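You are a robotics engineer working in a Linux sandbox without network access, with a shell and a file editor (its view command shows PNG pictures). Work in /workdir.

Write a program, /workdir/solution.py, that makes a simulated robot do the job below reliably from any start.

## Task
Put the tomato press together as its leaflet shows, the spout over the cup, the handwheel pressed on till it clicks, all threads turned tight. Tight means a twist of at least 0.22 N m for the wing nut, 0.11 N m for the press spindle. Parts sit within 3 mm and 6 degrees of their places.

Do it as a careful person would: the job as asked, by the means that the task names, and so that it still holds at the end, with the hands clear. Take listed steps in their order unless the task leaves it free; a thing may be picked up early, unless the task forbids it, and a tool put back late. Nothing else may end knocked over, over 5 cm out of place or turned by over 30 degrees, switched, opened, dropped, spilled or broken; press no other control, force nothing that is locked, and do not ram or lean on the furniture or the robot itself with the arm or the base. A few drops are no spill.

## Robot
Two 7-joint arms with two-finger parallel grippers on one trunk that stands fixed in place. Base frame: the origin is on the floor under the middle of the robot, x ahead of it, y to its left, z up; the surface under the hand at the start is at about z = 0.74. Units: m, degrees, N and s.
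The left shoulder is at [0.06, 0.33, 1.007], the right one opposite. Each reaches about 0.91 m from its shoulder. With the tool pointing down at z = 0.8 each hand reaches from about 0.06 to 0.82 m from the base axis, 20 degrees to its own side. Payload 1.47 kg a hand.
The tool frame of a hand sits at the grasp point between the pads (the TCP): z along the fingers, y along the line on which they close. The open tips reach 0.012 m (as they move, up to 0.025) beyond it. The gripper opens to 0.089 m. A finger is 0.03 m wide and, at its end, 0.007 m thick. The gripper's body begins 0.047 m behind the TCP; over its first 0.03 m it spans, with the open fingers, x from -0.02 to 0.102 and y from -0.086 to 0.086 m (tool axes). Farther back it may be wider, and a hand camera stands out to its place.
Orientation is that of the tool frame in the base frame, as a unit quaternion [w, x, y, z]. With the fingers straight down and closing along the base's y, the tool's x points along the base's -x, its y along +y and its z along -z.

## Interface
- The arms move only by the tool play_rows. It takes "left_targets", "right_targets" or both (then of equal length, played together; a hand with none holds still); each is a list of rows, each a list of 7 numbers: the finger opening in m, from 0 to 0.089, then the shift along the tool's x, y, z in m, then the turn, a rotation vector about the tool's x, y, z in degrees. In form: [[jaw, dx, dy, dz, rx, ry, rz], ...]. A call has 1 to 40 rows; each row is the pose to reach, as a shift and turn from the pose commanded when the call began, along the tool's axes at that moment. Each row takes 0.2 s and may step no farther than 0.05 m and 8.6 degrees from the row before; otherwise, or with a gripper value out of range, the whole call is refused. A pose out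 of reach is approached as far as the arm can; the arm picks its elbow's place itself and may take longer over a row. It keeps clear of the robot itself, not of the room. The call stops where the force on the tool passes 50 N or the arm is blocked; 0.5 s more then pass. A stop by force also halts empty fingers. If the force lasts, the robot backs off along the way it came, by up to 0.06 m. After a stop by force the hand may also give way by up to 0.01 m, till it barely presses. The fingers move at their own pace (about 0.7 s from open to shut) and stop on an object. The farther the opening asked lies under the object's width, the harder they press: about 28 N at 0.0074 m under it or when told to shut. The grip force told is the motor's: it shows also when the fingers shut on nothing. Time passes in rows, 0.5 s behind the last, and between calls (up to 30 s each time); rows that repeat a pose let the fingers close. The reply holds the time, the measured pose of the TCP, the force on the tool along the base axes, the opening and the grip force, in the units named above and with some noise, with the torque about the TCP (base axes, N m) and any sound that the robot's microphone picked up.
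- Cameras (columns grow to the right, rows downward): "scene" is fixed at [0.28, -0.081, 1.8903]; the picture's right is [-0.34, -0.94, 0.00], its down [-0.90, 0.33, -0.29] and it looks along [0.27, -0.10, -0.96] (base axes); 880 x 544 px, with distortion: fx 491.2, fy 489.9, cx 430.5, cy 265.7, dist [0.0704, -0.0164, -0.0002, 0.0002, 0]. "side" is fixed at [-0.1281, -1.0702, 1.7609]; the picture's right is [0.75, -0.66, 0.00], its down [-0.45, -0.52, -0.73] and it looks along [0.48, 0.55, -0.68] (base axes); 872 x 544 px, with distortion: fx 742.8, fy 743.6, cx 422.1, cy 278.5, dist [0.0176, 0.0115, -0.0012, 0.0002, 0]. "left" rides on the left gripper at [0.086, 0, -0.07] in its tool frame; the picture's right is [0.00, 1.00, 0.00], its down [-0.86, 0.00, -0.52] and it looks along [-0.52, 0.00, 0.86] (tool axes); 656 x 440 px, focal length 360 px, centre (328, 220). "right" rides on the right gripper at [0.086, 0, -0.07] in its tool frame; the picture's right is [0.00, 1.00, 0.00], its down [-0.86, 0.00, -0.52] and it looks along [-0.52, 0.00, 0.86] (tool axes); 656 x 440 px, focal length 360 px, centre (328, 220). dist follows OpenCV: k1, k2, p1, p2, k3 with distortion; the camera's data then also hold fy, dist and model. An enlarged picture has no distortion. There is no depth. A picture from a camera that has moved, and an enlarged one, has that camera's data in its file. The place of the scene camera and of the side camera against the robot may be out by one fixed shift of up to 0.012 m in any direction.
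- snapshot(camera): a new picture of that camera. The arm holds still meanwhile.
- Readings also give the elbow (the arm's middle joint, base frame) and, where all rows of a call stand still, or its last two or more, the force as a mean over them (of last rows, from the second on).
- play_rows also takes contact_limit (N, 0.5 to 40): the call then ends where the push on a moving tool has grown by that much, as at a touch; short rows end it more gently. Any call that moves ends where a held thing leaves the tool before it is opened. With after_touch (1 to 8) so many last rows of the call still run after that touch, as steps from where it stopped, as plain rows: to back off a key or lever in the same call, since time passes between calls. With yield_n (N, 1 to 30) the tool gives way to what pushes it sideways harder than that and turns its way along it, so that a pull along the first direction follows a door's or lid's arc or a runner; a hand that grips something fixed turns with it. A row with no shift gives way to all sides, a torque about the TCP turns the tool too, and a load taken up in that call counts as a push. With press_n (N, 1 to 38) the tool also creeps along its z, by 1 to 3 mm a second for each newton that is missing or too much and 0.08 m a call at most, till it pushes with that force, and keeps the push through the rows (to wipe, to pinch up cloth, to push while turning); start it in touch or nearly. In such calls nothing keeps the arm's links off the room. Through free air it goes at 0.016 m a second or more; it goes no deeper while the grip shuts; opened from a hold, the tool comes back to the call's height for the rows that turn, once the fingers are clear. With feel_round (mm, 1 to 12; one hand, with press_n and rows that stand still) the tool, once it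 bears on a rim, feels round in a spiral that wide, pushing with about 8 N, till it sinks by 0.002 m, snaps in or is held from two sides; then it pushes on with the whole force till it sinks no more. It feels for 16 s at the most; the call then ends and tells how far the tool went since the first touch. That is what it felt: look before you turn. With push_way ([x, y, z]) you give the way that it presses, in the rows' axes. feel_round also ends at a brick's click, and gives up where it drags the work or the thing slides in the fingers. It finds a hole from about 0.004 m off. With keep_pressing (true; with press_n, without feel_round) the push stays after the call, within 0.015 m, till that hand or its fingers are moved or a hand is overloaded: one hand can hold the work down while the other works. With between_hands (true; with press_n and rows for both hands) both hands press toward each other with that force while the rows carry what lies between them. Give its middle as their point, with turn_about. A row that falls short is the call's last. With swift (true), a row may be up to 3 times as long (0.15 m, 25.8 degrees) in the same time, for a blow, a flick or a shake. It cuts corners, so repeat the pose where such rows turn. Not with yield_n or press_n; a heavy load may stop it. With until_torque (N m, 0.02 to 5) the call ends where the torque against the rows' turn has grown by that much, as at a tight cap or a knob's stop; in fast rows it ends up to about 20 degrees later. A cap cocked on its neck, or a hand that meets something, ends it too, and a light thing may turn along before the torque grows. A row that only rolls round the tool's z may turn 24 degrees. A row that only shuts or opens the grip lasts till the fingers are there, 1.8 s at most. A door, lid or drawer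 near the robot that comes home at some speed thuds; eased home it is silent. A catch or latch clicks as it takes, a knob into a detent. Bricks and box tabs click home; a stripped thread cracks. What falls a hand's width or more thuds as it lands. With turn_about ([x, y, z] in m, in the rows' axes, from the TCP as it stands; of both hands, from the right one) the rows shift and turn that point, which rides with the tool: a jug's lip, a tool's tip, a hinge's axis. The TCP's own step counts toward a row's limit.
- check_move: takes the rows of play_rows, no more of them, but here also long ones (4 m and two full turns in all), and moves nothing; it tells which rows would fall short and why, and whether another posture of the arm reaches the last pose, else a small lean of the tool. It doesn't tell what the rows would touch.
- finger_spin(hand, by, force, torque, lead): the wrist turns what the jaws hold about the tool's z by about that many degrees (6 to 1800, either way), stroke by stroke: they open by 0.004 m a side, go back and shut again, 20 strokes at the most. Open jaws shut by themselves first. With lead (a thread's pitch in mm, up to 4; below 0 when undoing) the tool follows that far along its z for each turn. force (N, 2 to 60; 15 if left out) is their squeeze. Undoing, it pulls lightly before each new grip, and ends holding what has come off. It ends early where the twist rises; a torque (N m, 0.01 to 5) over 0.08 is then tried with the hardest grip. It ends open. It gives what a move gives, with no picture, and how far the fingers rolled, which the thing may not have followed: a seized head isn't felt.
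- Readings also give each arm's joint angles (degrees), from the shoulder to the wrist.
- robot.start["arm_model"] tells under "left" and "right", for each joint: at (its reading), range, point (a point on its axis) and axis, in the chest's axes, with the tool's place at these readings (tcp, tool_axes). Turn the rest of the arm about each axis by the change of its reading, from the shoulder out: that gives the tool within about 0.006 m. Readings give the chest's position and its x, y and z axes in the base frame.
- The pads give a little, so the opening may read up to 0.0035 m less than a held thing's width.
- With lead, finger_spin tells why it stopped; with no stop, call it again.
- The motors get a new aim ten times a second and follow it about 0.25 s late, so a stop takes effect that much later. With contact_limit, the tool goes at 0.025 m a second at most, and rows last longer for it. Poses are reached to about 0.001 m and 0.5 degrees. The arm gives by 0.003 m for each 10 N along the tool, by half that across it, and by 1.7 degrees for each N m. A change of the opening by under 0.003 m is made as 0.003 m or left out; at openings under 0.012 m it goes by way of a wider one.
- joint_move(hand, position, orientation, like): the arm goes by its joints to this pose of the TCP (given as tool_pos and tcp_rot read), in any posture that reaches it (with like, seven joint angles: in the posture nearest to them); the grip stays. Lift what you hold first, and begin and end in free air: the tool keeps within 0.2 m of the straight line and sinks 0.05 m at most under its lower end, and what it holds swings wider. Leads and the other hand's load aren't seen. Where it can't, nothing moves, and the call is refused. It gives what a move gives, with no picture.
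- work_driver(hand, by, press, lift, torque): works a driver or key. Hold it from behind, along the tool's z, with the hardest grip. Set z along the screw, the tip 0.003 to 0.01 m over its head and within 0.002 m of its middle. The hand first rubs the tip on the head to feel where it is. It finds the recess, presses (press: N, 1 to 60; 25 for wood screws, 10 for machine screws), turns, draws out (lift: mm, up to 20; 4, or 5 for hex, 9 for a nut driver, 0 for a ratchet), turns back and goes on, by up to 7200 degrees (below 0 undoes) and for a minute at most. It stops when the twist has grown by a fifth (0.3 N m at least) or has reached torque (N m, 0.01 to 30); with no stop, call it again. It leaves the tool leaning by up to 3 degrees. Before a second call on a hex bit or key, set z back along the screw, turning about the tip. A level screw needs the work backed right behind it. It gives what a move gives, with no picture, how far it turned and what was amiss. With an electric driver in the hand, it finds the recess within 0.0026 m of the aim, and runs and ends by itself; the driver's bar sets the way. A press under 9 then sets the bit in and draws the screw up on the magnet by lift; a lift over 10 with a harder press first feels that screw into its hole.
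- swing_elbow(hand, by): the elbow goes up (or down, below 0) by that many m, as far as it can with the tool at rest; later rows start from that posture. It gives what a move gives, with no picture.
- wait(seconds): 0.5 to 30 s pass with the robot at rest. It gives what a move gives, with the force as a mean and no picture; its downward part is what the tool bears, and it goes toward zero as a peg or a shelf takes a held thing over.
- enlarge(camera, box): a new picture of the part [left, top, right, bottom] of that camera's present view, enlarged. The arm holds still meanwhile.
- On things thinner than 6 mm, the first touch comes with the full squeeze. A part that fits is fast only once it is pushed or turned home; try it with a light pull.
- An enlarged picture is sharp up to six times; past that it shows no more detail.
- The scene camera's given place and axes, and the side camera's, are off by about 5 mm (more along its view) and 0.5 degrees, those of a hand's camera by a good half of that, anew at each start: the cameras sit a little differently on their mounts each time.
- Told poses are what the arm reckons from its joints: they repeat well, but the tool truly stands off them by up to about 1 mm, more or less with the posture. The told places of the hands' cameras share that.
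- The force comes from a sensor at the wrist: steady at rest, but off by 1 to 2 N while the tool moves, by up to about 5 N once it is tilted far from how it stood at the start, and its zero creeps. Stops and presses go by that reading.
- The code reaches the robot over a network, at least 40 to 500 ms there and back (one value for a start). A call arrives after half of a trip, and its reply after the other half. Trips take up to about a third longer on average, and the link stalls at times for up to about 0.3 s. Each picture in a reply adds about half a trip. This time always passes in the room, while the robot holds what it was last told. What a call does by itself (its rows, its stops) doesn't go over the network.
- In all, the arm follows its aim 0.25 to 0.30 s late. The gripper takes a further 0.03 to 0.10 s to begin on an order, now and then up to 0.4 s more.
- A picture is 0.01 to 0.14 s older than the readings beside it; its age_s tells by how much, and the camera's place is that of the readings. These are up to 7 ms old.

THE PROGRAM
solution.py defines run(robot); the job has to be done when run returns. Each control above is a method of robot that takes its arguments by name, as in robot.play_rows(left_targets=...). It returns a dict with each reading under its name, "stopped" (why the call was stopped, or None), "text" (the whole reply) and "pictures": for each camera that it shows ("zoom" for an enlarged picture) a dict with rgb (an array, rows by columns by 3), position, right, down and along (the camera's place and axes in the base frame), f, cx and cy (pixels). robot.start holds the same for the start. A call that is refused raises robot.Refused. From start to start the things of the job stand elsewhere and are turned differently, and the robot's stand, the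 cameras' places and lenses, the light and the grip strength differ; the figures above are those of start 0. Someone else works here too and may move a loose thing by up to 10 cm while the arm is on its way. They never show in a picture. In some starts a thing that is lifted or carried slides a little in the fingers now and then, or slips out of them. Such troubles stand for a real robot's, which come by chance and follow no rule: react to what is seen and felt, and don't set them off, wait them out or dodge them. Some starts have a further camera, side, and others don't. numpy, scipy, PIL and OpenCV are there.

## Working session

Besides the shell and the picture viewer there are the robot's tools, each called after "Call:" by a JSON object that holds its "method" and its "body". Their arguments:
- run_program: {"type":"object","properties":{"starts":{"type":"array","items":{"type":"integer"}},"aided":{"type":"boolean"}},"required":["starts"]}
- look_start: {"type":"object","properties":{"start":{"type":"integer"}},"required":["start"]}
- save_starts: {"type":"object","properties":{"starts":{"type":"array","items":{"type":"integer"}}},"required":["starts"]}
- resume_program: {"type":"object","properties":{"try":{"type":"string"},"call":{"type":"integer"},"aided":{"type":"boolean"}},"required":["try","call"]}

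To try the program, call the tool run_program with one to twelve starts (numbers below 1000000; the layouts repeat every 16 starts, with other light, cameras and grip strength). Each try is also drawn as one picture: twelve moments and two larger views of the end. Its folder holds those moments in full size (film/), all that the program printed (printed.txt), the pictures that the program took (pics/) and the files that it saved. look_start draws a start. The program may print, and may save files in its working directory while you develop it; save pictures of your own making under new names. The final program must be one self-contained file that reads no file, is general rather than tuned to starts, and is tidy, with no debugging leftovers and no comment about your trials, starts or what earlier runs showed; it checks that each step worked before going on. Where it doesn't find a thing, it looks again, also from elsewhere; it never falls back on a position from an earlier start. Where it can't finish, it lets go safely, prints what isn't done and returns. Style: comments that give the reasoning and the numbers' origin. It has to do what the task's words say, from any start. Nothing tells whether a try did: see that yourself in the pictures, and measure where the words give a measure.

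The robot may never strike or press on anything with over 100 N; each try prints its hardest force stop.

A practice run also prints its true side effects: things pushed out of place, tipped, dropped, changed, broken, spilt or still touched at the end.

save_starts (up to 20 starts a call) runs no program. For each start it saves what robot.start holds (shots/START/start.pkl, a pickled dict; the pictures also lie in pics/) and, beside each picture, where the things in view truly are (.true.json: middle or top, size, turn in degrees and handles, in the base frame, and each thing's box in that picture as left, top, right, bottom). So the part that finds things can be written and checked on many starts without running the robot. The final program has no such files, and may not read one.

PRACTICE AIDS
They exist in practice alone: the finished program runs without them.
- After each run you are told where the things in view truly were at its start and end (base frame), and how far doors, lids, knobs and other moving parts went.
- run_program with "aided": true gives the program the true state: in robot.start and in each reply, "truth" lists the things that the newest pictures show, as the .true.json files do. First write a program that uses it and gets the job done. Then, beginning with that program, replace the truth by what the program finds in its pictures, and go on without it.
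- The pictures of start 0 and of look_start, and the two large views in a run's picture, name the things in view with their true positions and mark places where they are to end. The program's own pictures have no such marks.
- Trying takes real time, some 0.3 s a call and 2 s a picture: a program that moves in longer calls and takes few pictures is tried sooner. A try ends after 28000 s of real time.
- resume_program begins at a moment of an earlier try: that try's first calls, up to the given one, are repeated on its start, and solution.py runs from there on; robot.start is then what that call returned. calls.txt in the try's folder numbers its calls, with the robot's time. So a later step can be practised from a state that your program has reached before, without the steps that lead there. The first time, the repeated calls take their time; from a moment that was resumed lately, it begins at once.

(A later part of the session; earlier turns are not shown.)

```bash
cd /workdir; ls; ls src dev | head -100; cat /tmp/bash_jobs.1000/0fb626691350/rc; cat /tmp/a.txt /tmp/b.txt | tail -80; wc -l src/*.py
```

```text
dev
pics
runs
shots
solution.py
src
start0
tab.py
tab.txt
dev:
__pycache__
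build.sh
corr0_right.npy
ds.py
e1.py
e2.py
e3.py
e4.py
e5.py
e6.py
e9.py
ed.py
f1.py
f2.py
f3.py
fix24.pkl
h1.py
h2.py
harness.py
i1.py
i2.py
kin.py
kin0.py
lg.sh
lib0.py
m1.py
m2.py
mem.py
mont.py
off.py
p.py
q.py
src_025
sum.sh
t1.py
t2.py
t3.py
t4.py
t5.py
t6.py
t7.py
t8.py
t9.py
tools.py
truth.py
v.py
x1.py
x2.py
x3.py
x4.py
x5.py
x6.py
x7.py

src:
a_math.py
b_arm.py
c_vision.py
d_parts.py
e_plan.py
f_hand.py
g_find.py
h_job.py
0
49 survey 18s: pan(off 12 tilt 4) pad(off 4 tilt 180)
   search: | plate +(t114/115) 16s | cup +(t91/87) 57s | tube +(t90/90) 16s | tube +(t82/82) 16s | washer +(t0/0) 8s | spindle +(t49/50) 55s
50 survey 19s: pan(off 13 tilt 0) basket(off 8 tilt 10) pad(off 2 tilt 180) wing nut(off 221 tilt 128)
   search: | cup +(t87/87) 57s | tube +(t90/90) 17s | tube +(t90/90) 17s
52 survey 18s: pan(off 999 tilt 0) tray(off 999 tilt 0) handwheel(off 999 tilt 0) plate(off 999 tilt 0) crossbeam(off 999 tilt 0) cup(off 999 tilt 0) tube(off 999 tilt 0) washer(off 999 tilt 0) washer(off 999 tilt 0) spindle(off 999 tilt 0) wing nut(off 999 tilt 0) wing nut(off 999 tilt 0)
   search: | basket - - - 10s MISSED [] | sieve - - 22s MISSED [] | tube - - - - 17s MISSED [] | pad - 23s MISSED []
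53 survey 18s: pan(off 13 tilt 0) tube(off 113 tilt 0) pad(off 1 tilt 180) spindle(off 588 tilt 80)
   search: | basket - 10s MISSED [([-466.0, -298.0, 28.0], 145)] | cup +(t87/87) 57s | washer +(t0/0) 10s | washer +(t0/0) 9s
54 survey 18s: pan(off 13 tilt 0) tube(off 22 tilt 26) pad(off 3 tilt 180)
   search: | basket 9s MISSED [([-468.0, -190.0, 26.0], 146)] | cup +(t87/87) 56s | tube +(t26/13) 15s | washer +(t0/0) 8s | wing nut +(t90/90) 33s
 peak MB 338 cpu 630
57 survey 18s: pan(off 11 tilt 0) cup(off 255 tilt 180) pad(off 2 tilt 38)
   search: | basket - - 10s MISSED [([-477.0, -120.0, 39.0], 90)] | sieve +(t0/12) 22s | tube +(t0/13) 17s | spindle - - - - 54s MISSED [([-423.0, -569.0, 13.0], 80)]
58 survey 17s: pan(off 14 tilt 0)
   search: | handwheel +(t2/0) 43s | plate +(t9/9) 16s | cup - - - - 58s MISSED [([-430.0, 66.0, 26.0], 87)] | tube +(t0/13) 17s | washer +(t26/25) 10s | wing nut +(t87/90) 34s
60 survey 19s: pan(off 14 tilt 0) washer(off 6 tilt 0) pad(off 1 tilt 180)
   search: | handwheel +(t17/17) 43s | plate +(t115/115) 15s | cup +(t87/87) 57s | tube +(t0/13) 17s | wing nut +(t90/90) 34s
61 survey 19s: pan(off 14 tilt 0) tube(off 177 tilt 0) pad(off 2 tilt 38)
   search: | cup +(t87/87) 54s | sieve +(t0/0) 20s
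63 survey 18s: pan(off 13 tilt 4) basket(off 6 tilt 11)
   search: | handwheel +(t180/9) 41s | washer +(t0/0) 10s | spindle +(t120/120) 55s
 peak MB 337 cpu 719
   91 src/a_math.py
   97 src/b_arm.py
  206 src/c_vision.py
  244 src/d_parts.py
  195 src/e_plan.py
  265 src/f_hand.py
  291 src/g_find.py
  414 src/h_job.py
 1803 total
```

```bash
cd /workdir; cat src/a_math.py src/b_arm.py src/c_vision.py
```

```text
import contextlib
import functools
import itertools
from dataclasses import dataclass, field

import cv2
import numpy as np
from scipy.spatial.transform import Rotation

# ---------------------------------------------------------------------------------------------
# Poses. All lengths are in mm and all angles in degrees. The frame is the robot's base frame
# raised to the table's nominal height, so z is the height over the table. A pose is a 4x4 matrix.
# ---------------------------------------------------------------------------------------------
TABLE_Z = 740.0
UP = np.array([0.0, 0.0, 1.0])


def from_metres(point):
    return np.asarray(point, float) * 1000 - TABLE_Z * UP


def pose(position=(0, 0, 0), turn=(0, 0, 0)):
    """A pose from a position and a rotation vector or matrix."""
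    result = np.eye(4)
    result[:3, 3] = position
    result[:3, :3] = turn if np.ndim(turn) == 2 else Rotation.from_rotvec(turn, degrees=True).as_matrix()
    return result


def upright(x=0.0, y=0.0, z=0.0, yaw=0.0):
    return pose((x, y, z), (0, 0, yaw))


def inv(frame):
    return np.linalg.inv(frame)


def apply(frame, points):
    return np.asarray(points, float) @ frame[:3, :3].T + frame[:3, 3]


def placed_balls(frame, balls):
    """Balls are rows of x, y, z and radius."""
    return np.hstack([apply(frame, balls[:, :3]), balls[:, 3:]])


def shifted(frame, shift):
    return pose(shift) @ frame


def raised(frame, height):
    return shifted(frame, height * UP)


def turn_vector(matrix):
    return Rotation.from_matrix(matrix[:3, :3]).as_rotvec(degrees=True)


def norm(vectors):
    return np.linalg.norm(vectors, axis=-1)


def unit(vectors):
    return vectors / (norm(vectors)[..., None] + 1e-12)


def heading(vector):
    return np.degrees(np.arctan2(vector[1], vector[0]))


def direction(angle):
    return np.array([np.cos(np.radians(angle)), np.sin(np.radians(angle)), 0.0])


def wrap(angle):
    return (angle + 180) % 360 - 180


def yaw_of(frame):
    return heading(frame[:3, 0])


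def lean_of(frame):
    return np.degrees(np.arccos(np.clip(frame[2, 2], -1, 1)))


def tool_turn(yaw, tilt=0.0):
    """Fingers down with the camera on the side `yaw`, then tipped toward that side by `tilt`."""
    return upright(yaw=yaw) @ pose(turn=(0, -tilt, 0)) @ pose(turn=(180, 0, 0))


# ---------------------------------------------------------------------------------------------
# The arm. Link lengths and joint ranges are those of robot.start["arm_model"]; the left arm's
# readings count the odd joints the other way round.
# ---------------------------------------------------------------------------------------------
SHOULDERS = {'left': np.array([60.0, 330, 267]), 'right': np.array([60.0, -330, 267])}
JOINT_SIGNS = {'left': np.array([-1, 1, -1, 1, -1, 1, -1]), 'right': np.ones(7)}
JOINT_LOW = np.array([-173, -114, -173, -1, -173, -93, -173])
JOINT_HIGH = np.array([173, 116, 173, 179, 173, 176, 173])
UPPER_ARM, FOREARM = np.array([52.5, 0, 293]), np.array([-77.5, 0, 342.5])
WRIST_TO_TCP = np.array([-76, 0, 246.8])
TOOL_FLIP = np.diag([-1.0, -1, 1])


def about(axis, radians):
    radians = np.asarray(radians)
    return Rotation.from_rotvec(radians[..., None] * np.eye(3)['xyz'.index(axis)]).as_matrix()


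def forward(side, joints):
    """The poses of the forearm, at the elbow, and of the wrist for these joint readings."""
    q = np.radians(joints * JOINT_SIGNS[side])
    upper = about('z', q[0]) @ about('y', q[1]) @ about('z', q[2])
    lower = pose(SHOULDERS[side] + upper @ UPPER_ARM, upper @ about('y', q[3]))
    fork = lower @ pose(FOREARM, about('z', q[4]))
    return lower, fork, fork @ pose(turn=about('y', q[5]))


def reach_left(side, tool):
    """By how much the arm could stretch farther at this pose. The wrist can circle the tool's axis."""
    span = tool[:3, 3] - WRIST_TO_TCP[2] * tool[:3, 2] - SHOULDERS[side]
    axial = span @ tool[:3, 2]
    radial = norm(span - axial * tool[:3, 2]) + WRIST_TO_TCP[0]
    return norm(UPPER_ARM) + norm(FOREARM) - np.hypot(axial, radial)


def posture(side, tool):
    """Joint readings for the pose with the elbow as nearly on top as may be, or None.

    For each value of the last joint the wrist's place is known, and the rest follows in closed form."""
    q7 = np.radians(np.arange(-172, 173, 2.0))
    last = tool[:3, :3] @ TOOL_FLIP @ about('z', -q7)
    span = tool[:3, 3] - last @ WRIST_TO_TCP - SHOULDERS[side]
    bend = (norm(span) ** 2 - norm(UPPER_ARM) ** 2 - norm(FOREARM) ** 2) / (2 * norm(UPPER_ARM) * norm(FOREARM))
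    q4 = np.arccos(np.clip(bend, -1, 1)) + np.arctan2(*UPPER_ARM[::2]) - np.arctan2(*FOREARM[::2])
    in_lower, in_last = about('y', -q4) @ UPPER_ARM + FOREARM, np.einsum('nji,nj->ni', last, span)
    sine = -in_last[:, 1] / in_lower[:, 0]
    q5 = np.arcsin(np.clip(sine, -1, 1))
    q6 = np.arctan2(in_lower[:, 0] * np.cos(q5), in_lower[:, 2]) - np.arctan2(in_last[:, 0], in_last[:, 2])
    upper = last @ about('y', -q6) @ about('z', -q5) @ about('y', -q4)
    options = []
    for sign in (1, -1):
        q1 = np.arctan2(sign * upper[:, 1, 2], sign * upper[:, 0, 2])
        q2 = sign * np.arccos(np.clip(upper[:, 2, 2], -1, 1))
        q3 = np.arctan2(sign * upper[:, 2, 1], -sign * upper[:, 2, 0])
        joints = wrap(np.degrees(np.stack([q1, q2, q3, q4, q5, q6, q7], 1))) * JOINT_SIGNS[side]
        options.extend(joints[(bend < 1) & (abs(sine) < 1) & ((joints > JOINT_LOW) & (joints < JOINT_HIGH)).all(1)])
    if not options:
        return None
    options = np.array(options)
    twist = ((options[:, [0, 2, 4]] / (120, 60, 60)) ** 2).sum(1) + (np.maximum(abs(options[:, 6]) - 140, 0) / 30) ** 2
    return options[twist.argmin()] if twist.min() < 4 else None


def tip_length(opening):
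    """How far the finger tips stand beyond the TCP: 12 mm when open, swinging out on 55 mm links."""
    return np.sqrt(55 ** 2 - (opening / 2 - 9) ** 2) - 30.04


@functools.cache
def gripper_balls(opening, reach):
    """The gripper as balls (x, y, z, radius) in the tool frame, with its finger tips at z = `reach`."""
    pad, balls = opening / 2, []
    for side in (1, -1):
        # The finger is a plate of 30 x 40 x 7 mm with a rib on its back; thin links lead to the knuckle.
        for behind, x in itertools.product((1, 8, 16, 24, 32, 39), (-14, -7, 0, 7, 14)):
            back = 11 if abs(x) < 8 and behind > 1 else 6
            balls += [(x, side * (pad + y), reach - behind, 1) for y in (1, back)]
        balls += [(0, side * (pad + y), reach - behind, 8) for y, behind in ((8, 44), (10, 56), (18, 50))]
        balls += [(x, side * (pad + y), reach - behind, 9.5) for y, behind in ((26, 57), (34, 66), (35, 78), (20, 86))
                  for x in (-5, 5)]
    for z, x, y in itertools.product((-57, -75, -95, -115, -135), (-1, 1), range(-40, 41, 16)):
        balls.append((x * (13 - (z + 57) * 0.18), y, z, 10))
    balls += [(-41, 0, z, 18) for z in (-107, -91)]                        # the box opposite the camera
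    balls += [(87, 0, -78, 21), (70, 0, -95, 9), (58, 0, -103, 9), (46, 0, -111, 9)]  # the camera and its stalk
    balls += [(0, 0, z, 44) for z in range(-160, -270, -25)]               # flange and wrist housing
    return np.array(balls, float)


def arm_balls(side, joints):
    """Forearm and wrist as balls. The forearm's last link bows out to the arm's own side to carry the wrist."""
    lower, fork, wrist = forward(side, joints)
    bow = np.array([(0, 0, -160, 44), (0, 22, -120, 44), (0, 45, -80, 42), (0, 58, -40, 42), (0, 58, 0, 42), (0, 25, 0, 42)])
    return np.vstack([placed_balls(lower, np.array([(0, 0, 0, 70), *((FOREARM[0], 0, z, 50) for z in range(0, 161, 40))])),
                      placed_balls(fork, bow * (1, 1 if side == 'left' else -1, 1, 1)),
                      placed_balls(wrist, np.array([(x, 0, 0, 46) for x in (0, -38, WRIST_TO_TCP[0])]))])


# ---------------------------------------------------------------------------------------------
# Vision. Bare metal mirrors the table, so colour blobs do not outline the parts; their rims do.
# A part is a list of edge samples. It is found by correlating these with the edge directions in
# pictures rectified to each rim's height, and measured by pulling the samples onto the edges.
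# ---------------------------------------------------------------------------------------------
CAMERA_MOUNT = pose((86.4, 0, -69.8), (0, -31.13, 0)) @ upright(yaw=90)


def sample(image, pixels):
    flat = pixels.reshape(-1, 2).astype(np.float32)
    rows = np.pad(flat, ((0, -len(flat) % 1024), (0, 0))).reshape(-1, 1024, 2)  # remap limits the map's sides
    values = cv2.remap(image, rows, None, cv2.INTER_LINEAR).reshape(-1, image.shape[2])
    return values[:len(flat)].reshape(pixels.shape[:-1] + (-1,))


def edges_seen_from(eye, edges, frame):
    """Points and tangents of the samples that face the eye; those of round sides move out to the outline."""
    points = apply(frame, edges[:, :3])
    tangents, *faces = (edges[:, k:k + 3] @ frame[:3, :3].T for k in (3, 6, 9))
    toward = unit(eye - points)
    # What is seen within 10 or 15 degrees of edge-on would crowd many samples onto a few pixels.
    facing = np.maximum(*((face * toward).sum(1) - 0.17 * norm(face) for face in faces)) >= 0
    facing &= abs((tangents * toward).sum(1)) < 0.966
    return (points + edges[:, 12:] * unit(np.cross(tangents, toward)))[facing], tangents[facing]


class View:
    """One picture of a hand's camera."""

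    def __init__(self, picture, hand):
        self.hand, self.opening = hand, hand.opening
        axes = Rotation.from_matrix(np.array([picture['right'], picture['down'], picture['along']]).T)
        # The picture's axes are told more finely than the tool's, but its place is told in a frame up to
        # 1 mm off that of the tool readings, so it is taken from those. The arm is at rest.
        tool = pose(hand.told[:3, 3], axes.as_matrix() @ CAMERA_MOUNT[:3, :3].T)
        self.told = tool @ CAMERA_MOUNT
        self.off = from_metres(picture['position']) - self.told[:3, 3]  #DBG
        self.focal = picture['f']
        self.rgb = picture['rgb']
        self.centre = np.array([picture['cx'], picture['cy']]) - 0.5
        self.size = np.array(self.rgb.shape[1::-1])

    @property
    @functools.lru_cache(8)
    def colour(self):
        """Logarithms make contrast independent of the light. Channels: brightness, red over green and
        blue over green; the last two count double, as grey steel and wood differ mostly in hue."""
        logs = np.log(cv2.GaussianBlur(self.rgb.astype(np.float32), (0, 0), 0.7) + 12)
        return logs @ np.array([[0.3, 0.5, 0.2], [2, -2, 0], [0, -2, 2]], np.float32).T

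    @property
    def camera(self):
        return self.hand.to_world @ self.told @ self.hand.mount_error

    def project(self, points):
        local = apply(inv(self.camera), points)
        return local[..., :2] / np.maximum(local[..., 2:], 1) * self.focal + self.centre

    def shows(self, points, margin=3):
        """Which points lie inside the picture and are not behind a finger."""
        pixels = self.project(points)
        inside = ((pixels > margin) & (pixels < self.size - 1 - margin)).all(-1)
        to_tool = CAMERA_MOUNT @ inv(self.hand.to_world @ self.told)
        eye, ends = apply(to_tool, self.camera[:3, 3]), apply(to_tool, points)
        tip = tip_length(self.opening)
        # The camera looks between the fingers. A ray is cut if it meets a finger or a knuckle in one of
        # these planes beside the gap: (distance from the pad, start of the finger behind its tip).
        for beside, behind in ((0, -2), (4, -2), (8, -2), (14, 18), (24, 40), (34, 50), (45, 62)):
            aside = ends[..., 1] - eye[1]
            share = (self.opening / 2 + beside - np.sign(aside) * eye[1]) / np.maximum(abs(aside), 1e-6)
            hit = eye + share[..., None] * (ends - eye)
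            inside &= ~((share < 0.99) & (abs(hit[..., 0]) < 18) & (hit[..., 2] < tip - behind))
        return inside

    def edge_points(self, edges, frame):
        """Points and tangents of the samples that this picture would show of a part at `frame`."""
        points, tangents = edges_seen_from(self.camera[:3, 3], edges, frame)
        shown = self.shows(points)
        return points[shown], tangents[shown]

    def nearest_edges(self, points, tangents, reach):
        """For each sample the pixel of the best edge within `reach` mm, its normal and a weight of 0 to 1."""
        pixels = self.project(points)
        along = unit(self.project(points + 0.1 * tangents) - pixels)
        normals = along[:, ::-1] * (1, -1)
        scale = self.focal / np.maximum(norm(points - self.camera[:3, 3]), 30)
        span = max(reach * np.median(scale), 1.5)
        offsets = np.arange(-np.ceil(2 * span) - 2, np.ceil(2 * span) + 3) / 2
        line = pixels[:, None] + offsets[:, None] * normals[:, None]
        before, after = (sample(self.colour, line + side * along[:, None]) for side in (-1.2, 1.2))
        profile = (before + after + sample(self.colour, line)) / 3
        strength = norm(profile[:, 2:] - profile[:, :-2])
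        offsets = offsets[1:-1]
        left, middle, right = strength[:, :-2], strength[:, 1:-1], strength[:, 2:]
        clear = np.maximum(middle - norm(after - before)[:, 2:-2] / 2.4, 0)  # crossing edges do not count
        weights = clear ** 2 / (clear ** 2 + 0.03 ** 2)                      # 0.03 per pixel: well over the grain
        merit = (middle >= np.maximum(left, right)) * weights * clear ** 0.3 * np.exp(-(offsets[1:-1] / span) ** 2)
        best = np.arange(len(points)), merit.argmax(1)
        vertex = 0.25 * (left - right)[best] / np.minimum((left + right - 2 * middle)[best], -1e-9)
        found = pixels + (offsets[1:-1][best[1]] + np.clip(vertex, -0.25, 0.25))[:, None] * normals
        return found, normals / scale[:, None], weights[best] * (merit[best] > 0)


def fit(views, edges, frame_for, spread, reaches=(2.0, 1.2, 0.7, 0.5, 0.4)):
    """Pull a model onto the pictures' edges.

    `frame_for(x)` gives the part's pose for the unknowns x, which start at zero and are expected
    within `spread`. Returns the pose and the share of the visible samples that lie on an edge."""
    x, spread, share = np.zeros(len(spread)), np.asarray(spread, float), 0.0
    for reach in reaches:
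        matches, frame = [], frame_for(x)
        for view in views:
            points, tangents = view.edge_points(edges, frame)
            if len(points):
                matches.append((view, apply(inv(frame), points), *view.nearest_edges(points, tangents, reach)))
        if sum(len(match[1]) for match in matches) < 15:
            return frame, 0.0

        def misses(unknowns):
            moved = frame_for(unknowns)
            return np.concatenate([((view.project(apply(moved, local)) - found) * normals).sum(1)
                                   for view, local, found, normals, _ in matches])

        weights, miss = np.concatenate([match[4] for match in matches]), misses(x)
        slopes = np.stack([(misses(x + 0.01 * step) - miss) / 0.01 for step in np.eye(len(x))], 1)
        change = np.zeros(len(x))
        for _ in range(4):
            # Neighbouring samples share their errors, so each counts as a measurement good to 1 mm only.
            trust = weights / (1 + ((miss + slopes @ change) / (0.4 * reach)) ** 2) ** 2
            change = np.linalg.solve(slopes.T * trust @ slopes + np.diag(spread ** -2),
                                     -slopes.T * trust @ miss - x / spread ** 2)
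        x = x + change
        share = np.mean(weights * (abs(miss + slopes @ change) < max(0.5, reach)))
    return frame_for(x), share


class Sweep:
    """Edge directions over a window of the table, pooled from several views, for any height.

    An edge is sharp only at its true height, where all the views agree on it. Directions are kept
    as complex numbers of twice their angle, so grain and wood streaks cancel round a closed rim."""

    def __init__(self, views, middle, half, cell):
        self.cell, self.planes, self.sources = cell, {}, []
        self.corner = np.asarray(middle[:2]) - half
        self.shape = tuple((2 * np.broadcast_to(half, 2) / cell).astype(int))
        for view in views:
            shrink = min(1.0, 1.3 * view.camera[2, 3] / view.focal / cell)
            image = cv2.resize(view.colour, None, fx=shrink, fy=shrink, interpolation=cv2.INTER_AREA)
            lens = np.array([[view.focal, 0, view.centre[0] + 0.5], [0, view.focal, view.centre[1] + 0.5], [0, 0, 1]])
            lens = np.array([[shrink, 0, -0.5], [0, shrink, -0.5], [0, 0, 1]]) @ lens
            pixels = np.stack(np.meshgrid(*map(np.arange, image.shape[1::-1]), [1]), -1)[:, :, 0]
            rays = pixels[::2, ::2] @ np.linalg.inv(lens).T
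            # Steep views count most: in flat ones the parts hide their own rims and each other.
            steep = (unit(rays) @ view.camera[2, :3]) ** 4
            weight = view.shows(apply(view.camera, 300 * rays)) * (steep + 0.02)
            weight = cv2.resize(weight, image.shape[1::-1], interpolation=cv2.INTER_NEAREST)
            self.sources.append((np.dstack([image, weight.astype(np.float32)]), lens @ inv(view.camera)[:3]))

    def plane(self, z):
        if z not in self.planes:
            total, count = np.zeros(self.shape, np.complex64), np.zeros(self.shape, np.float32)
            to_table = np.array([[0, self.cell, self.corner[0]], [self.cell, 0, self.corner[1]], [0, 0, z], [0, 0, 1]])
            for image, projection in self.sources:
                flat = cv2.warpPerspective(image, projection @ to_table, self.shape[::-1], flags=cv2.WARP_INVERSE_MAP + 1)
                shown = cv2.erode(flat[..., 3], np.ones((5, 5)))
                left, top, width, height = cv2.boundingRect((shown > 0).astype(np.uint8))
                if width:
                    box = np.s_[top:top + height, left:left + width]
                    dx, dy = (cv2.Sobel(flat[box], -1, *order, scale=1 / 8)[..., :3] for order in ((0, 1), (1, 0)))
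                    doubled = ((dx + 1j * dy) ** 2).sum(-1)
                    total[box] += shown[box] * doubled / (abs(doubled) + 0.04 ** 2)
                    count[box] += shown[box]
            mean = 127 * total / (count + 0.02)
            self.planes[z] = np.round([mean.real, mean.imag]).astype(np.int8)
        return self.planes[z]

    def scores(self, edges, frame):
        """For each cell, how well the part fits when shifted from `frame` to there: -1 to 1."""
        points, tangents = edges_seen_from(1e4 * UP, edges, frame)
        weights = -(tangents[:, 0] - 1j * tangents[:, 1]) ** 2
        heights = np.round(points[:, 2] / 3) * 3
        total = np.zeros(self.shape, np.float32)
        rows, columns = self.shape
        for (i, j), z, weight in zip(np.round(points[:, :2] / self.cell).astype(int), heights, weights):
            if abs(i) < rows and abs(j) < columns:
                real, imaginary = self.plane(z)[:, max(i, 0):rows + min(i, 0), max(j, 0):columns + min(j, 0)]
                total[max(-i, 0):rows + min(-i, 0), max(-j, 0):columns + min(-j, 0)] += cv2.addWeighted(
                    real, weight.real, imaginary, -weight.imag, 0, dtype=cv2.CV_32F)
        return total / float(127 * abs(weights).sum())

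    def peaks(self, edges, frames, count, apart):
        """The best (score, pose) pairs over all the window and all of `frames`, at least `apart` mm apart."""
        best, which, found = np.full(self.shape, -1, np.float32), np.zeros(self.shape, int), []
        for index, frame in enumerate(frames):
            scores = self.scores(edges, frame)
            which[scores > best] = index
            np.maximum(best, scores, out=best)
        for _ in range(count):
            i, j = np.unravel_index(best.argmax(), best.shape)
            place = (*(self.corner + self.cell * np.array([i, j])), 0)
            found.append((best[i, j], shifted(frames[which[i, j]], place)))
            cv2.circle(best, (int(j), int(i)), int(apart / self.cell), -1, -1)
        return found
```

```bash
cd /workdir; cat src/d_parts.py
```

```text
# ---------------------------------------------------------------------------------------------
# The parts, as measured in calibrated pictures of the hand cameras. Each has its origin in the
# middle of its underside, as it stands in the finished press.
# ---------------------------------------------------------------------------------------------
ROD_Y, ROD_TOP, PEDESTAL_TOP, RING_X, WHEEL_TOP = 94.0, 213.7, 80.0, -106.0, 28.2


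def rim(radius, z, x=0.0, y=0.0, up=1, out=1, keep=None):
    """Edge samples of a circle between a face that looks `up` and a wall that looks `out`, or is hidden.

    A sample is a point, its tangent, the normals of its two faces and the radius of a round side."""
    angles = np.linspace(0, 2 * np.pi, int(np.clip(3 * radius, 24, 90)), endpoint=False)
    radial = np.stack([np.cos(angles), np.sin(angles), 0 * angles], 1)
    face = 0 * radial + up * UP
    edges = np.hstack([radial * radius + (x, y, z), np.cross(UP, radial), face, radial if out else face, 0 * radial[:, :1]])
    return edges if keep is None else edges[keep(edges[:, 0], edges[:, 1])]


def line(start, end, step=2.5, faces=(0,) * 6):
    """Edge samples of a straight edge; without the normals of its faces it shows from all sides."""
    start, end = np.array(start, float), np.array(end, float)
    return np.array([[*point, *unit(end - start), *faces, 0]
                     for point in np.linspace(start, end, max(3, int(norm(end - start) / step)))])


def barrel(low, high, radii, step=2.5):
    """Edge samples of both outlines of a cylinder about the z axis, or with two radii of a slender cone."""
    edges = line(low * UP, high * UP, step)
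    edges[:, 12] = np.linspace(*np.broadcast_to(radii, 2), len(edges))
    return np.vstack([edges, edges * ([1] * 12 + [-1])])


def wings(*corners):
    """Edge samples of a wing nut's two wings, 3.6 mm thick, from the corners (x, z) of one of them."""
    sides = [line((a[0], 1.8, a[1]), (b[0], 1.8, b[1]), 1.5, (0, 1, 0, b[1] - a[1], 0, a[0] - b[0]))
             for a, b in zip(corners, corners[1:])]
    return both_sides(*sides, *(moved(side, upright(yaw=180)) for side in sides))


def both_sides(*edges):
    """The edges and their mirror images across y = 0."""
    edges = np.vstack(edges)
    return np.vstack([edges, edges * ([1, -1, 1] * 4 + [1])])


def moved(edges, frame):
    vectors = [edges[:, k:k + 3] @ frame[:3, :3].T for k in (3, 6, 9)]
    return np.hstack([apply(frame, edges[:, :3]), *vectors, edges[:, 12:]])


def disc(radius, low, high, x=0.0, y=0.0, bore=-1e3):
    """A solid is its pose, its half sizes, the radius that widens its footprint and that of its bore."""
    return upright(x, y, (low + high) / 2), (0, 0, (high - low) / 2), radius, bore


def block(xs, ys, zs, frame=np.eye(4)):
    corners = np.array([xs, ys, zs], float)
    return frame @ pose(corners.mean(1)), abs(corners[:, 1] - corners[:, 0]) / 2, 0.0, -1e3


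@dataclass
class Grip:
    tool: np.ndarray     # the tool's pose in the part's frame
    width: float         # what the jaws read when they hold
    gap: float           # their opening on the way in
    cost: float
    final: bool          # good enough to mount the part with, not just to move it over the table
    skims: bool          # the finger tips have to touch the top that it lies on


def pinches(places, width, gap, depths, tilts=range(0, 51, 10), final_tilt=50, cost=0.0, across=(0, 6, 11)):
    """Grips that close along y at each of `places`.

    Tilting about the closing axis leaves the pads flat on the part and adds reach. The place is met
    by a point `depth` behind the tips; for low parts it lies `across` toward the corner that dips."""
    return [Grip(place @ tool_turn(0, tilt) @ pose((np.sign(tilt) * aside, 0, depth - tip_length(width))), width, gap,
                 cost + abs(tilt) / 50 + abs(aside) / 20 + rank / 2, abs(tilt) <= final_tilt, not depth)
            for place, tilt, (rank, depth), aside in itertools.product(places, tilts, enumerate(depths), across)
            if tilt or not aside]


def outline_of(solids):
    """Points on the solids, as balls, close enough together for the margins kept while carrying."""
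    points = []
    for frame, (x, y, z), radius, _ in solids:
        if radius:
            ring = [radius * direction(a) for a in np.linspace(0, 360, int(radius / 2) + 6, endpoint=False)]
        else:
            ring = [(a, b, 0) for a in np.linspace(-x, x, int(x / 7) + 2) for b in np.linspace(-y, y, int(y / 7) + 2)]
        points += [apply(frame, ring + height * UP) for height in np.linspace(-z, z, int(z / 12) + 2)]
    return np.pad(np.vstack(points), ((0, 0), (0, 1)))


@dataclass(eq=False)
class Kind:
    name: str
    edges: np.ndarray
    face: np.ndarray                 # samples on faces that look up, to check the colour
    paint: str
    solids: list
    grips: list = field(default_factory=list)
    repeat: int = 0                  # it looks the same after this turn about its axis; 0 for a round part
    score: float = 0.5               # least correlation to count as found; look-alikes stay below
    count: int = 1
    shelf: float = 0.0               # the height at which it is laid out
    rests: tuple = (0,)              # leans at which it may be set down, the usual one first,
    falls: tuple = ()                # and others that it may fall into, flat or propped on an edge
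    sides: tuple = ()                # more edges, which tell little while the part stands upright

    def __post_init__(self):
        self.all_edges, self.outline = np.vstack([self.edges, *self.sides]), outline_of(self.solids)
        self.middle = (self.all_edges[:, 2].min() + self.all_edges[:, 2].max()) / 2 * UP
        self.radius = norm(self.all_edges[:, :3] - self.middle).max()
        self.usual = self.lying(self.rests[0], self.shelf)

    def edges_at(self, frame):
        return self.all_edges if lean_of(frame) > 20 else self.edges

    def foot(self, frame):
        """The middle of its lowest points."""
        points = apply(frame, self.outline[:, :3])
        return points[points[:, 2] < points[:, 2].min() + 0.3].mean(0)

    def lying(self, lean, height=0.0, spin=90):
        """Its pose when it leans by this much on a top of that height, with its middle over the origin."""
        if not lean:
            return upright(z=height)
        frame = pose(turn=(0, lean, 0)) @ upright(yaw=spin if self.repeat else 0) @ pose(-self.middle)
        return raised(frame, height - self.foot(frame)[2])

    def lies(self, heights):
        """All the ways it may lie on tops of these heights. A nut on its side may have a wing on the table."""
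        return [self.lying(lean, height, spin) for lean in (*self.rests, *self.falls) for height in heights
                for spin in ((90, 68, 112) if self.repeat and lean == 90 else (90,))]


BASE = Kind('base', np.vstack([
    rim(47.95, PEDESTAL_TOP), rim(30.45, 16, RING_X), rim(26.3, 16, RING_X),
    both_sides(rim(4.25, ROD_TOP, y=ROD_Y), rim(9.85, PEDESTAL_TOP, y=ROD_Y), *(
        line((*a, 9), (*b, 9), step=6) for a, b in (((55.5, 0), (55.5, 98)), ((36, 118), (-38, 118)),
                                                    ((-54, 111), (-135, 40)), ((-140.5, 26), (-140.5, 0)))))]),
    rim(30, PEDESTAL_TOP), 'red',
    [block((-50, 56), (-118, 118), (0, 10)), block((-95, 0), (-100, 100), (0, 10)), disc(45, 0, 16, -98),
     disc(48, 0, PEDESTAL_TOP), *(disc(r, 0, top, y=y) for r, top in ((10, 80), (5.2, ROD_TOP)) for y in (ROD_Y, -ROD_Y))],
    repeat=360, score=0.25)
# The leaflet is an A3 sheet on a stand that leans back by 30 degrees; its origin is on its lower edge.
LEAFLET = Kind('leaflet', both_sides(line((0, 0, 4.5), (0, 208, 4.5), step=8), line((2, 210, 8), (60, 210, 108), step=4)),
               line((10, -180, 22), (10, 180, 22), step=10), 'grey',
               [block((0, 140), (-214, 214), (-100, 325), pose(4.5 * UP, (0, 30, 0))), block((0, 230), (-214, 214), (0, 5))],
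               repeat=360, score=0.6)
RACK = Kind('rack', np.vstack([
    both_sides(line((-97, 49.7, 21.5), (97, 49.7, 21.5), step=6), line((99.3, 0, 21.5), (99.3, 48, 21.5), step=6),
               line((-99.3, 0, 21.5), (-99.3, 48, 21.5), step=6), rim(12.5, 33.3, -54.5, 27)),
    rim(8.4, 21.5, 70, -25), rim(5.5, 21.5, 12, -25), rim(9, 125.5, 15.5, 28), rim(9, 125.5, 72.5, 28)]),
    rim(9, 33.3, -54.5, 27), 'grey',
    [block((-100, 100), (-50, 50), (0, 21.5)), *(block((-74, -35), (y - 4, y + 4), (0, 30.8)) for y in (27, -27)),
     *(disc(4.5, 27, 48, x, 28) for x in (15.5, 72.5))],
    repeat=360, score=0.35)

# A part that has fallen over is taken with the hand tilted one way and stood up with it tilted the other way.
RIGHTING = (-40, -50, -60)
CUP = Kind('cup', np.vstack([rim(28, 60), rim(26.25, 60, out=0)]), rim(27.1, 60), 'grey',
           [disc(28, 40, 60, bore=26), disc(27, 20, 40, bore=25), disc(25.5, 0, 20)],
           pinches([upright(z=48)], 56, 72, (14, 8))
           + pinches([upright(z=38)], 54, 70, (16,), (*RIGHTING, -120, -130, -140), 60, across=(0,)),
           rests=(0, 87), falls=(10, 75, 100, 180), sides=(rim(24.9, 0, up=-1), barrel(3, 57, (25.05, 27.85), 2)))
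SIEVE = Kind('sieve', np.vstack([rim(29, 21), rim(22, 21)]), rim(25.5, 21), 'grey', [disc(29, 16, 21), disc(24, 0, 16)],
             pinches([upright(z=18.5)], 58, 72, (9, 6)), falls=(12, 25))
PAN = Kind('pan', np.vstack([*(rim(r, 22, keep=lambda x, y: x > -70) for r in (74.75, 71.75)), both_sides(
    rim(6, 3, y=ROD_Y), line((-100, 13.5, 22), (-76, 13.5, 22)), line((-100, 10.5, 22), (-76, 10.5, 22)),
    line((14, 82, 3), (14, 107, 3)), line((-14, 82, 3), (-14, 107, 3)), line((-13, 108, 3), (13, 108, 3)))]),
    rim(40, 3), 'grey',
    [disc(74.75, 0, 22, bore=71.75), disc(72, 0, 3), block((-100, -73), (-13.5, 13.5), (0, 22)),
     block((-14, 14), (-108, 108), (0, 3)), *(disc(4.7, 0, 8, *(60 * direction(a))[:2]) for a in range(45, 360, 90))],
    pinches([upright(-91, 0, 12, yaw) for yaw in (0, 180)], 27, 38, (9.5, 7), (0, 10), across=(0,))
    + pinches([upright(yaw=a) @ upright(0, y, 13) for a in range(0, 360, 15) for y in (72.5, -72.5)], 4.5, 13, (8,),
              (0, 10), -1, 1.0, (0,)),
    repeat=360, score=0.42)
TRAY = Kind('tray', np.vstack([rim(56, 18), rim(53.75, 18)]), rim(47, 4), 'grey',
            [disc(56, 0, 18, bore=53.5), disc(56, 0, 4)],
            pinches([upright(0, y, 13.5) for y in (53.7, -53.7)], 4.6, 13, (7, 5), (0, 10, 20), across=(0, 6)), falls=(6, 12))
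BASKET = Kind('basket', np.vstack([rim(51.5, 72), rim(49, 72)]), rim(50.25, 72), 'grey', [disc(51.5, 0, 72, bore=49)],
              pinches([upright(0, y, 59) for y in (49.1, -49.1)], 4.8, 14, (16,), (0, 10, 20, 30), across=(0,)),
              falls=(6, 12))
PLATE = Kind('plate', np.vstack([rim(11, 83), rim(6.5, 83, out=0), rim(47, 4.5)[::2]]), rim(35, 6), 'red',
             [disc(47, 0, 6), disc(11, 0, 83)], pinches([upright(z=76)], 22, 36, (14, 7))
             + pinches([upright(z=62)], 22, 36, (12, 8), (-50, -60), -1, across=(0, -6)),
             falls=(9, 17, 105, 115), sides=(rim(47, 0.5, up=-1, out=0)[::2], barrel(35, 80, 11, 4)))
PAD = Kind('pad', np.vstack([rim(12, 17.5, out=0), rim(13, 7, up=-1), barrel(8, 16, 13, 1.5)]), rim(5, 15), 'yellow',
           [disc(13, 7, 17.5), disc(4, 0, 7)], pinches([upright(z=12)], 26, 38, (7, 5), range(-60, 51, 10), 60)
           + pinches([upright(z=11)], 26, 36, (5, 3.5), (-120,), across=(-11, -9)),
           score=0.4, rests=(0, 38, 105), falls=(20, 65, 90, 160, 180), sides=(rim(13, 16.5), rim(4, 0, up=-1, out=0)))
TUBE = Kind('tube', np.vstack([rim(9, 104), rim(6.5, 104, out=0)]), rim(7.7, 104), 'grey', [disc(9, 0, 104)],
            pinches([upright(z=94)], 18, 30, (14,), across=(0,))
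            + pinches([upright(z=z) for z in (80, 55)], 18, 28, (8, 5), RIGHTING, 60, across=(-9.5,)),
            score=0.62, count=2, shelf=21.5, rests=(0, 90), falls=(13, 26, 68, 75, 82),
            sides=(rim(9, 0, up=-1), rim(6.5, 0, up=-1, out=0), barrel(3, 101, 9, 4)))
BEAM = Kind('crossbeam', both_sides(
    line((16, 0, 16), (16, 110, 16), step=4), line((-16, 0, 16), (-16, 110, 16), step=4),
    line((-14, 112, 16), (14, 112, 16)), rim(5.45, 16, y=ROD_Y), rim(8.25, 16, keep=lambda x, y: y > 0)),
    line((0, 20, 16), (0, 80, 16)), 'red', [block((-16, 16), (-112, 112), (0, 16))],
    pinches([upright(z=9, yaw=90)], 32, 44, (7, 5), range(0, 41, 10)),
    repeat=180, score=0.48)
# Grips near the beam's ends cannot lift its 0.39 kg but will do to slide it. They may also lean across it for reach.
BEAM_DRAGS = [grip for y, roll in itertools.product((95, -95, 75, -75), range(-15, 16, 5))
              for grip in pinches([upright(0, y, 9 + abs(roll) / 2.6, 90) @ pose(turn=(roll, 0, 0))], 32, 42, (6, 4.5),
                                  range(0, 51, 10), cost=(roll / 8) ** 2 + (95 - abs(y)) / 40)]
# Off its bar in the rack, a washer can only be pinched with the very tips.
WASHER = Kind('washer', np.vstack([rim(12.5, 2.5), rim(5.5, 2.5)]), rim(9, 2.5), 'grey', [disc(12.5, 0, 2.5)],
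              pinches([upright(z=1.25)], 25, 36, (6.5, 4.5), (0, 10, 20, 30))
              + pinches([upright(x, 0, 1.25) for x in (0, 7, -7)], 25, 31, (0,), (0,), cost=2.0),
              count=2, shelf=30.8, falls=(25,))
NUT = Kind('wing nut', np.vstack([*(rim(r, 11.7, keep=lambda x, y: abs(y) > 2.4) for r in (10, 6.25)), both_sides(
    *(line((12 * s, 1.8, 21), (19 * s, 1.8, 21), 1.2, (0, 0, 1) * 2) for s in (1, -1)))]), rim(8.1, 11.7), 'grey',
    [disc(10, 0, 11.7), block((-15, 15), (-2, 2), (6, 10)), block((-21, 21), (-2, 2), (10, 22))],
    pinches([upright(z=8)], 20, 32, (6, 4), final_tilt=30)
    + pinches([upright(z=8, yaw=a) for a in (20, -20, 40, -40)], 20, 40, (6, 4), final_tilt=-1, cost=1.0)
    + pinches([upright(z=14, yaw=a) for a in (90, 70, 110)], 41, 52, (5, 3), (-30, -45, -60, -70), -1, 1.0, (-6, -11)),
    repeat=180, score=0.45, count=2, rests=(0, 20, 38), falls=(90, 128),
    sides=(rim(9.9, 0, up=-1), barrel(0.5, 11, 9.9, 1.5), wings((10, 3.7), (20.8, 10.2), (20.8, 18)),
           wings((15.5, 21.5), (7.5, 17.7), (7.5, 12))))
SPINDLE = Kind('spindle', np.vstack([
    rim(15, 56), rim(15, 44, up=-1), rim(4.5, 69), rim(6.5, 0, up=-1), barrel(45, 55, 15, 1.5), barrel(58, 67, 5.5, 1.5),
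    barrel(2, 42, 7.5)]), line((0, 0, 5), (0, 0, 60)), 'grey', [disc(7.2, 0, 44), disc(15, 44, 56), disc(5.5, 56, 69)],
    pinches([upright(z=50)], 30, 44, (9, 6), range(-80, 81, 10), 50), score=0.31, rests=(80,), falls=(50, 65, 100, 120))
WHEEL = Kind('handwheel', np.vstack([*(rim(39.5, 5.5) + np.eye(13)[12] * side for side in (5.5, -5.5)),
                                     rim(13.5, 25), rim(10.5, WHEEL_TOP, out=0)]), rim(39.5, 11), 'grey',
             [disc(45, 0, 11, bore=34), disc(40, 0, 8), disc(13.5, 0, WHEEL_TOP)], pinches([upright(z=19)], 27, 39, (8, 6)),
             falls=(9, 17))
# The more telling shapes come first, so that what they cover is not taken for one of the later ones.
LOOSE_KINDS = (PAN, TRAY, BASKET, WHEEL, PLATE, BEAM, CUP, SIEVE, TUBE, WASHER, PAD, SPINDLE, NUT)


@dataclass(eq=False)
class Part:
    kind: Kind
    pose: np.ndarray
    mounted: bool = False

    @property
    def middle(self):
        return apply(self.pose, self.kind.middle)
```

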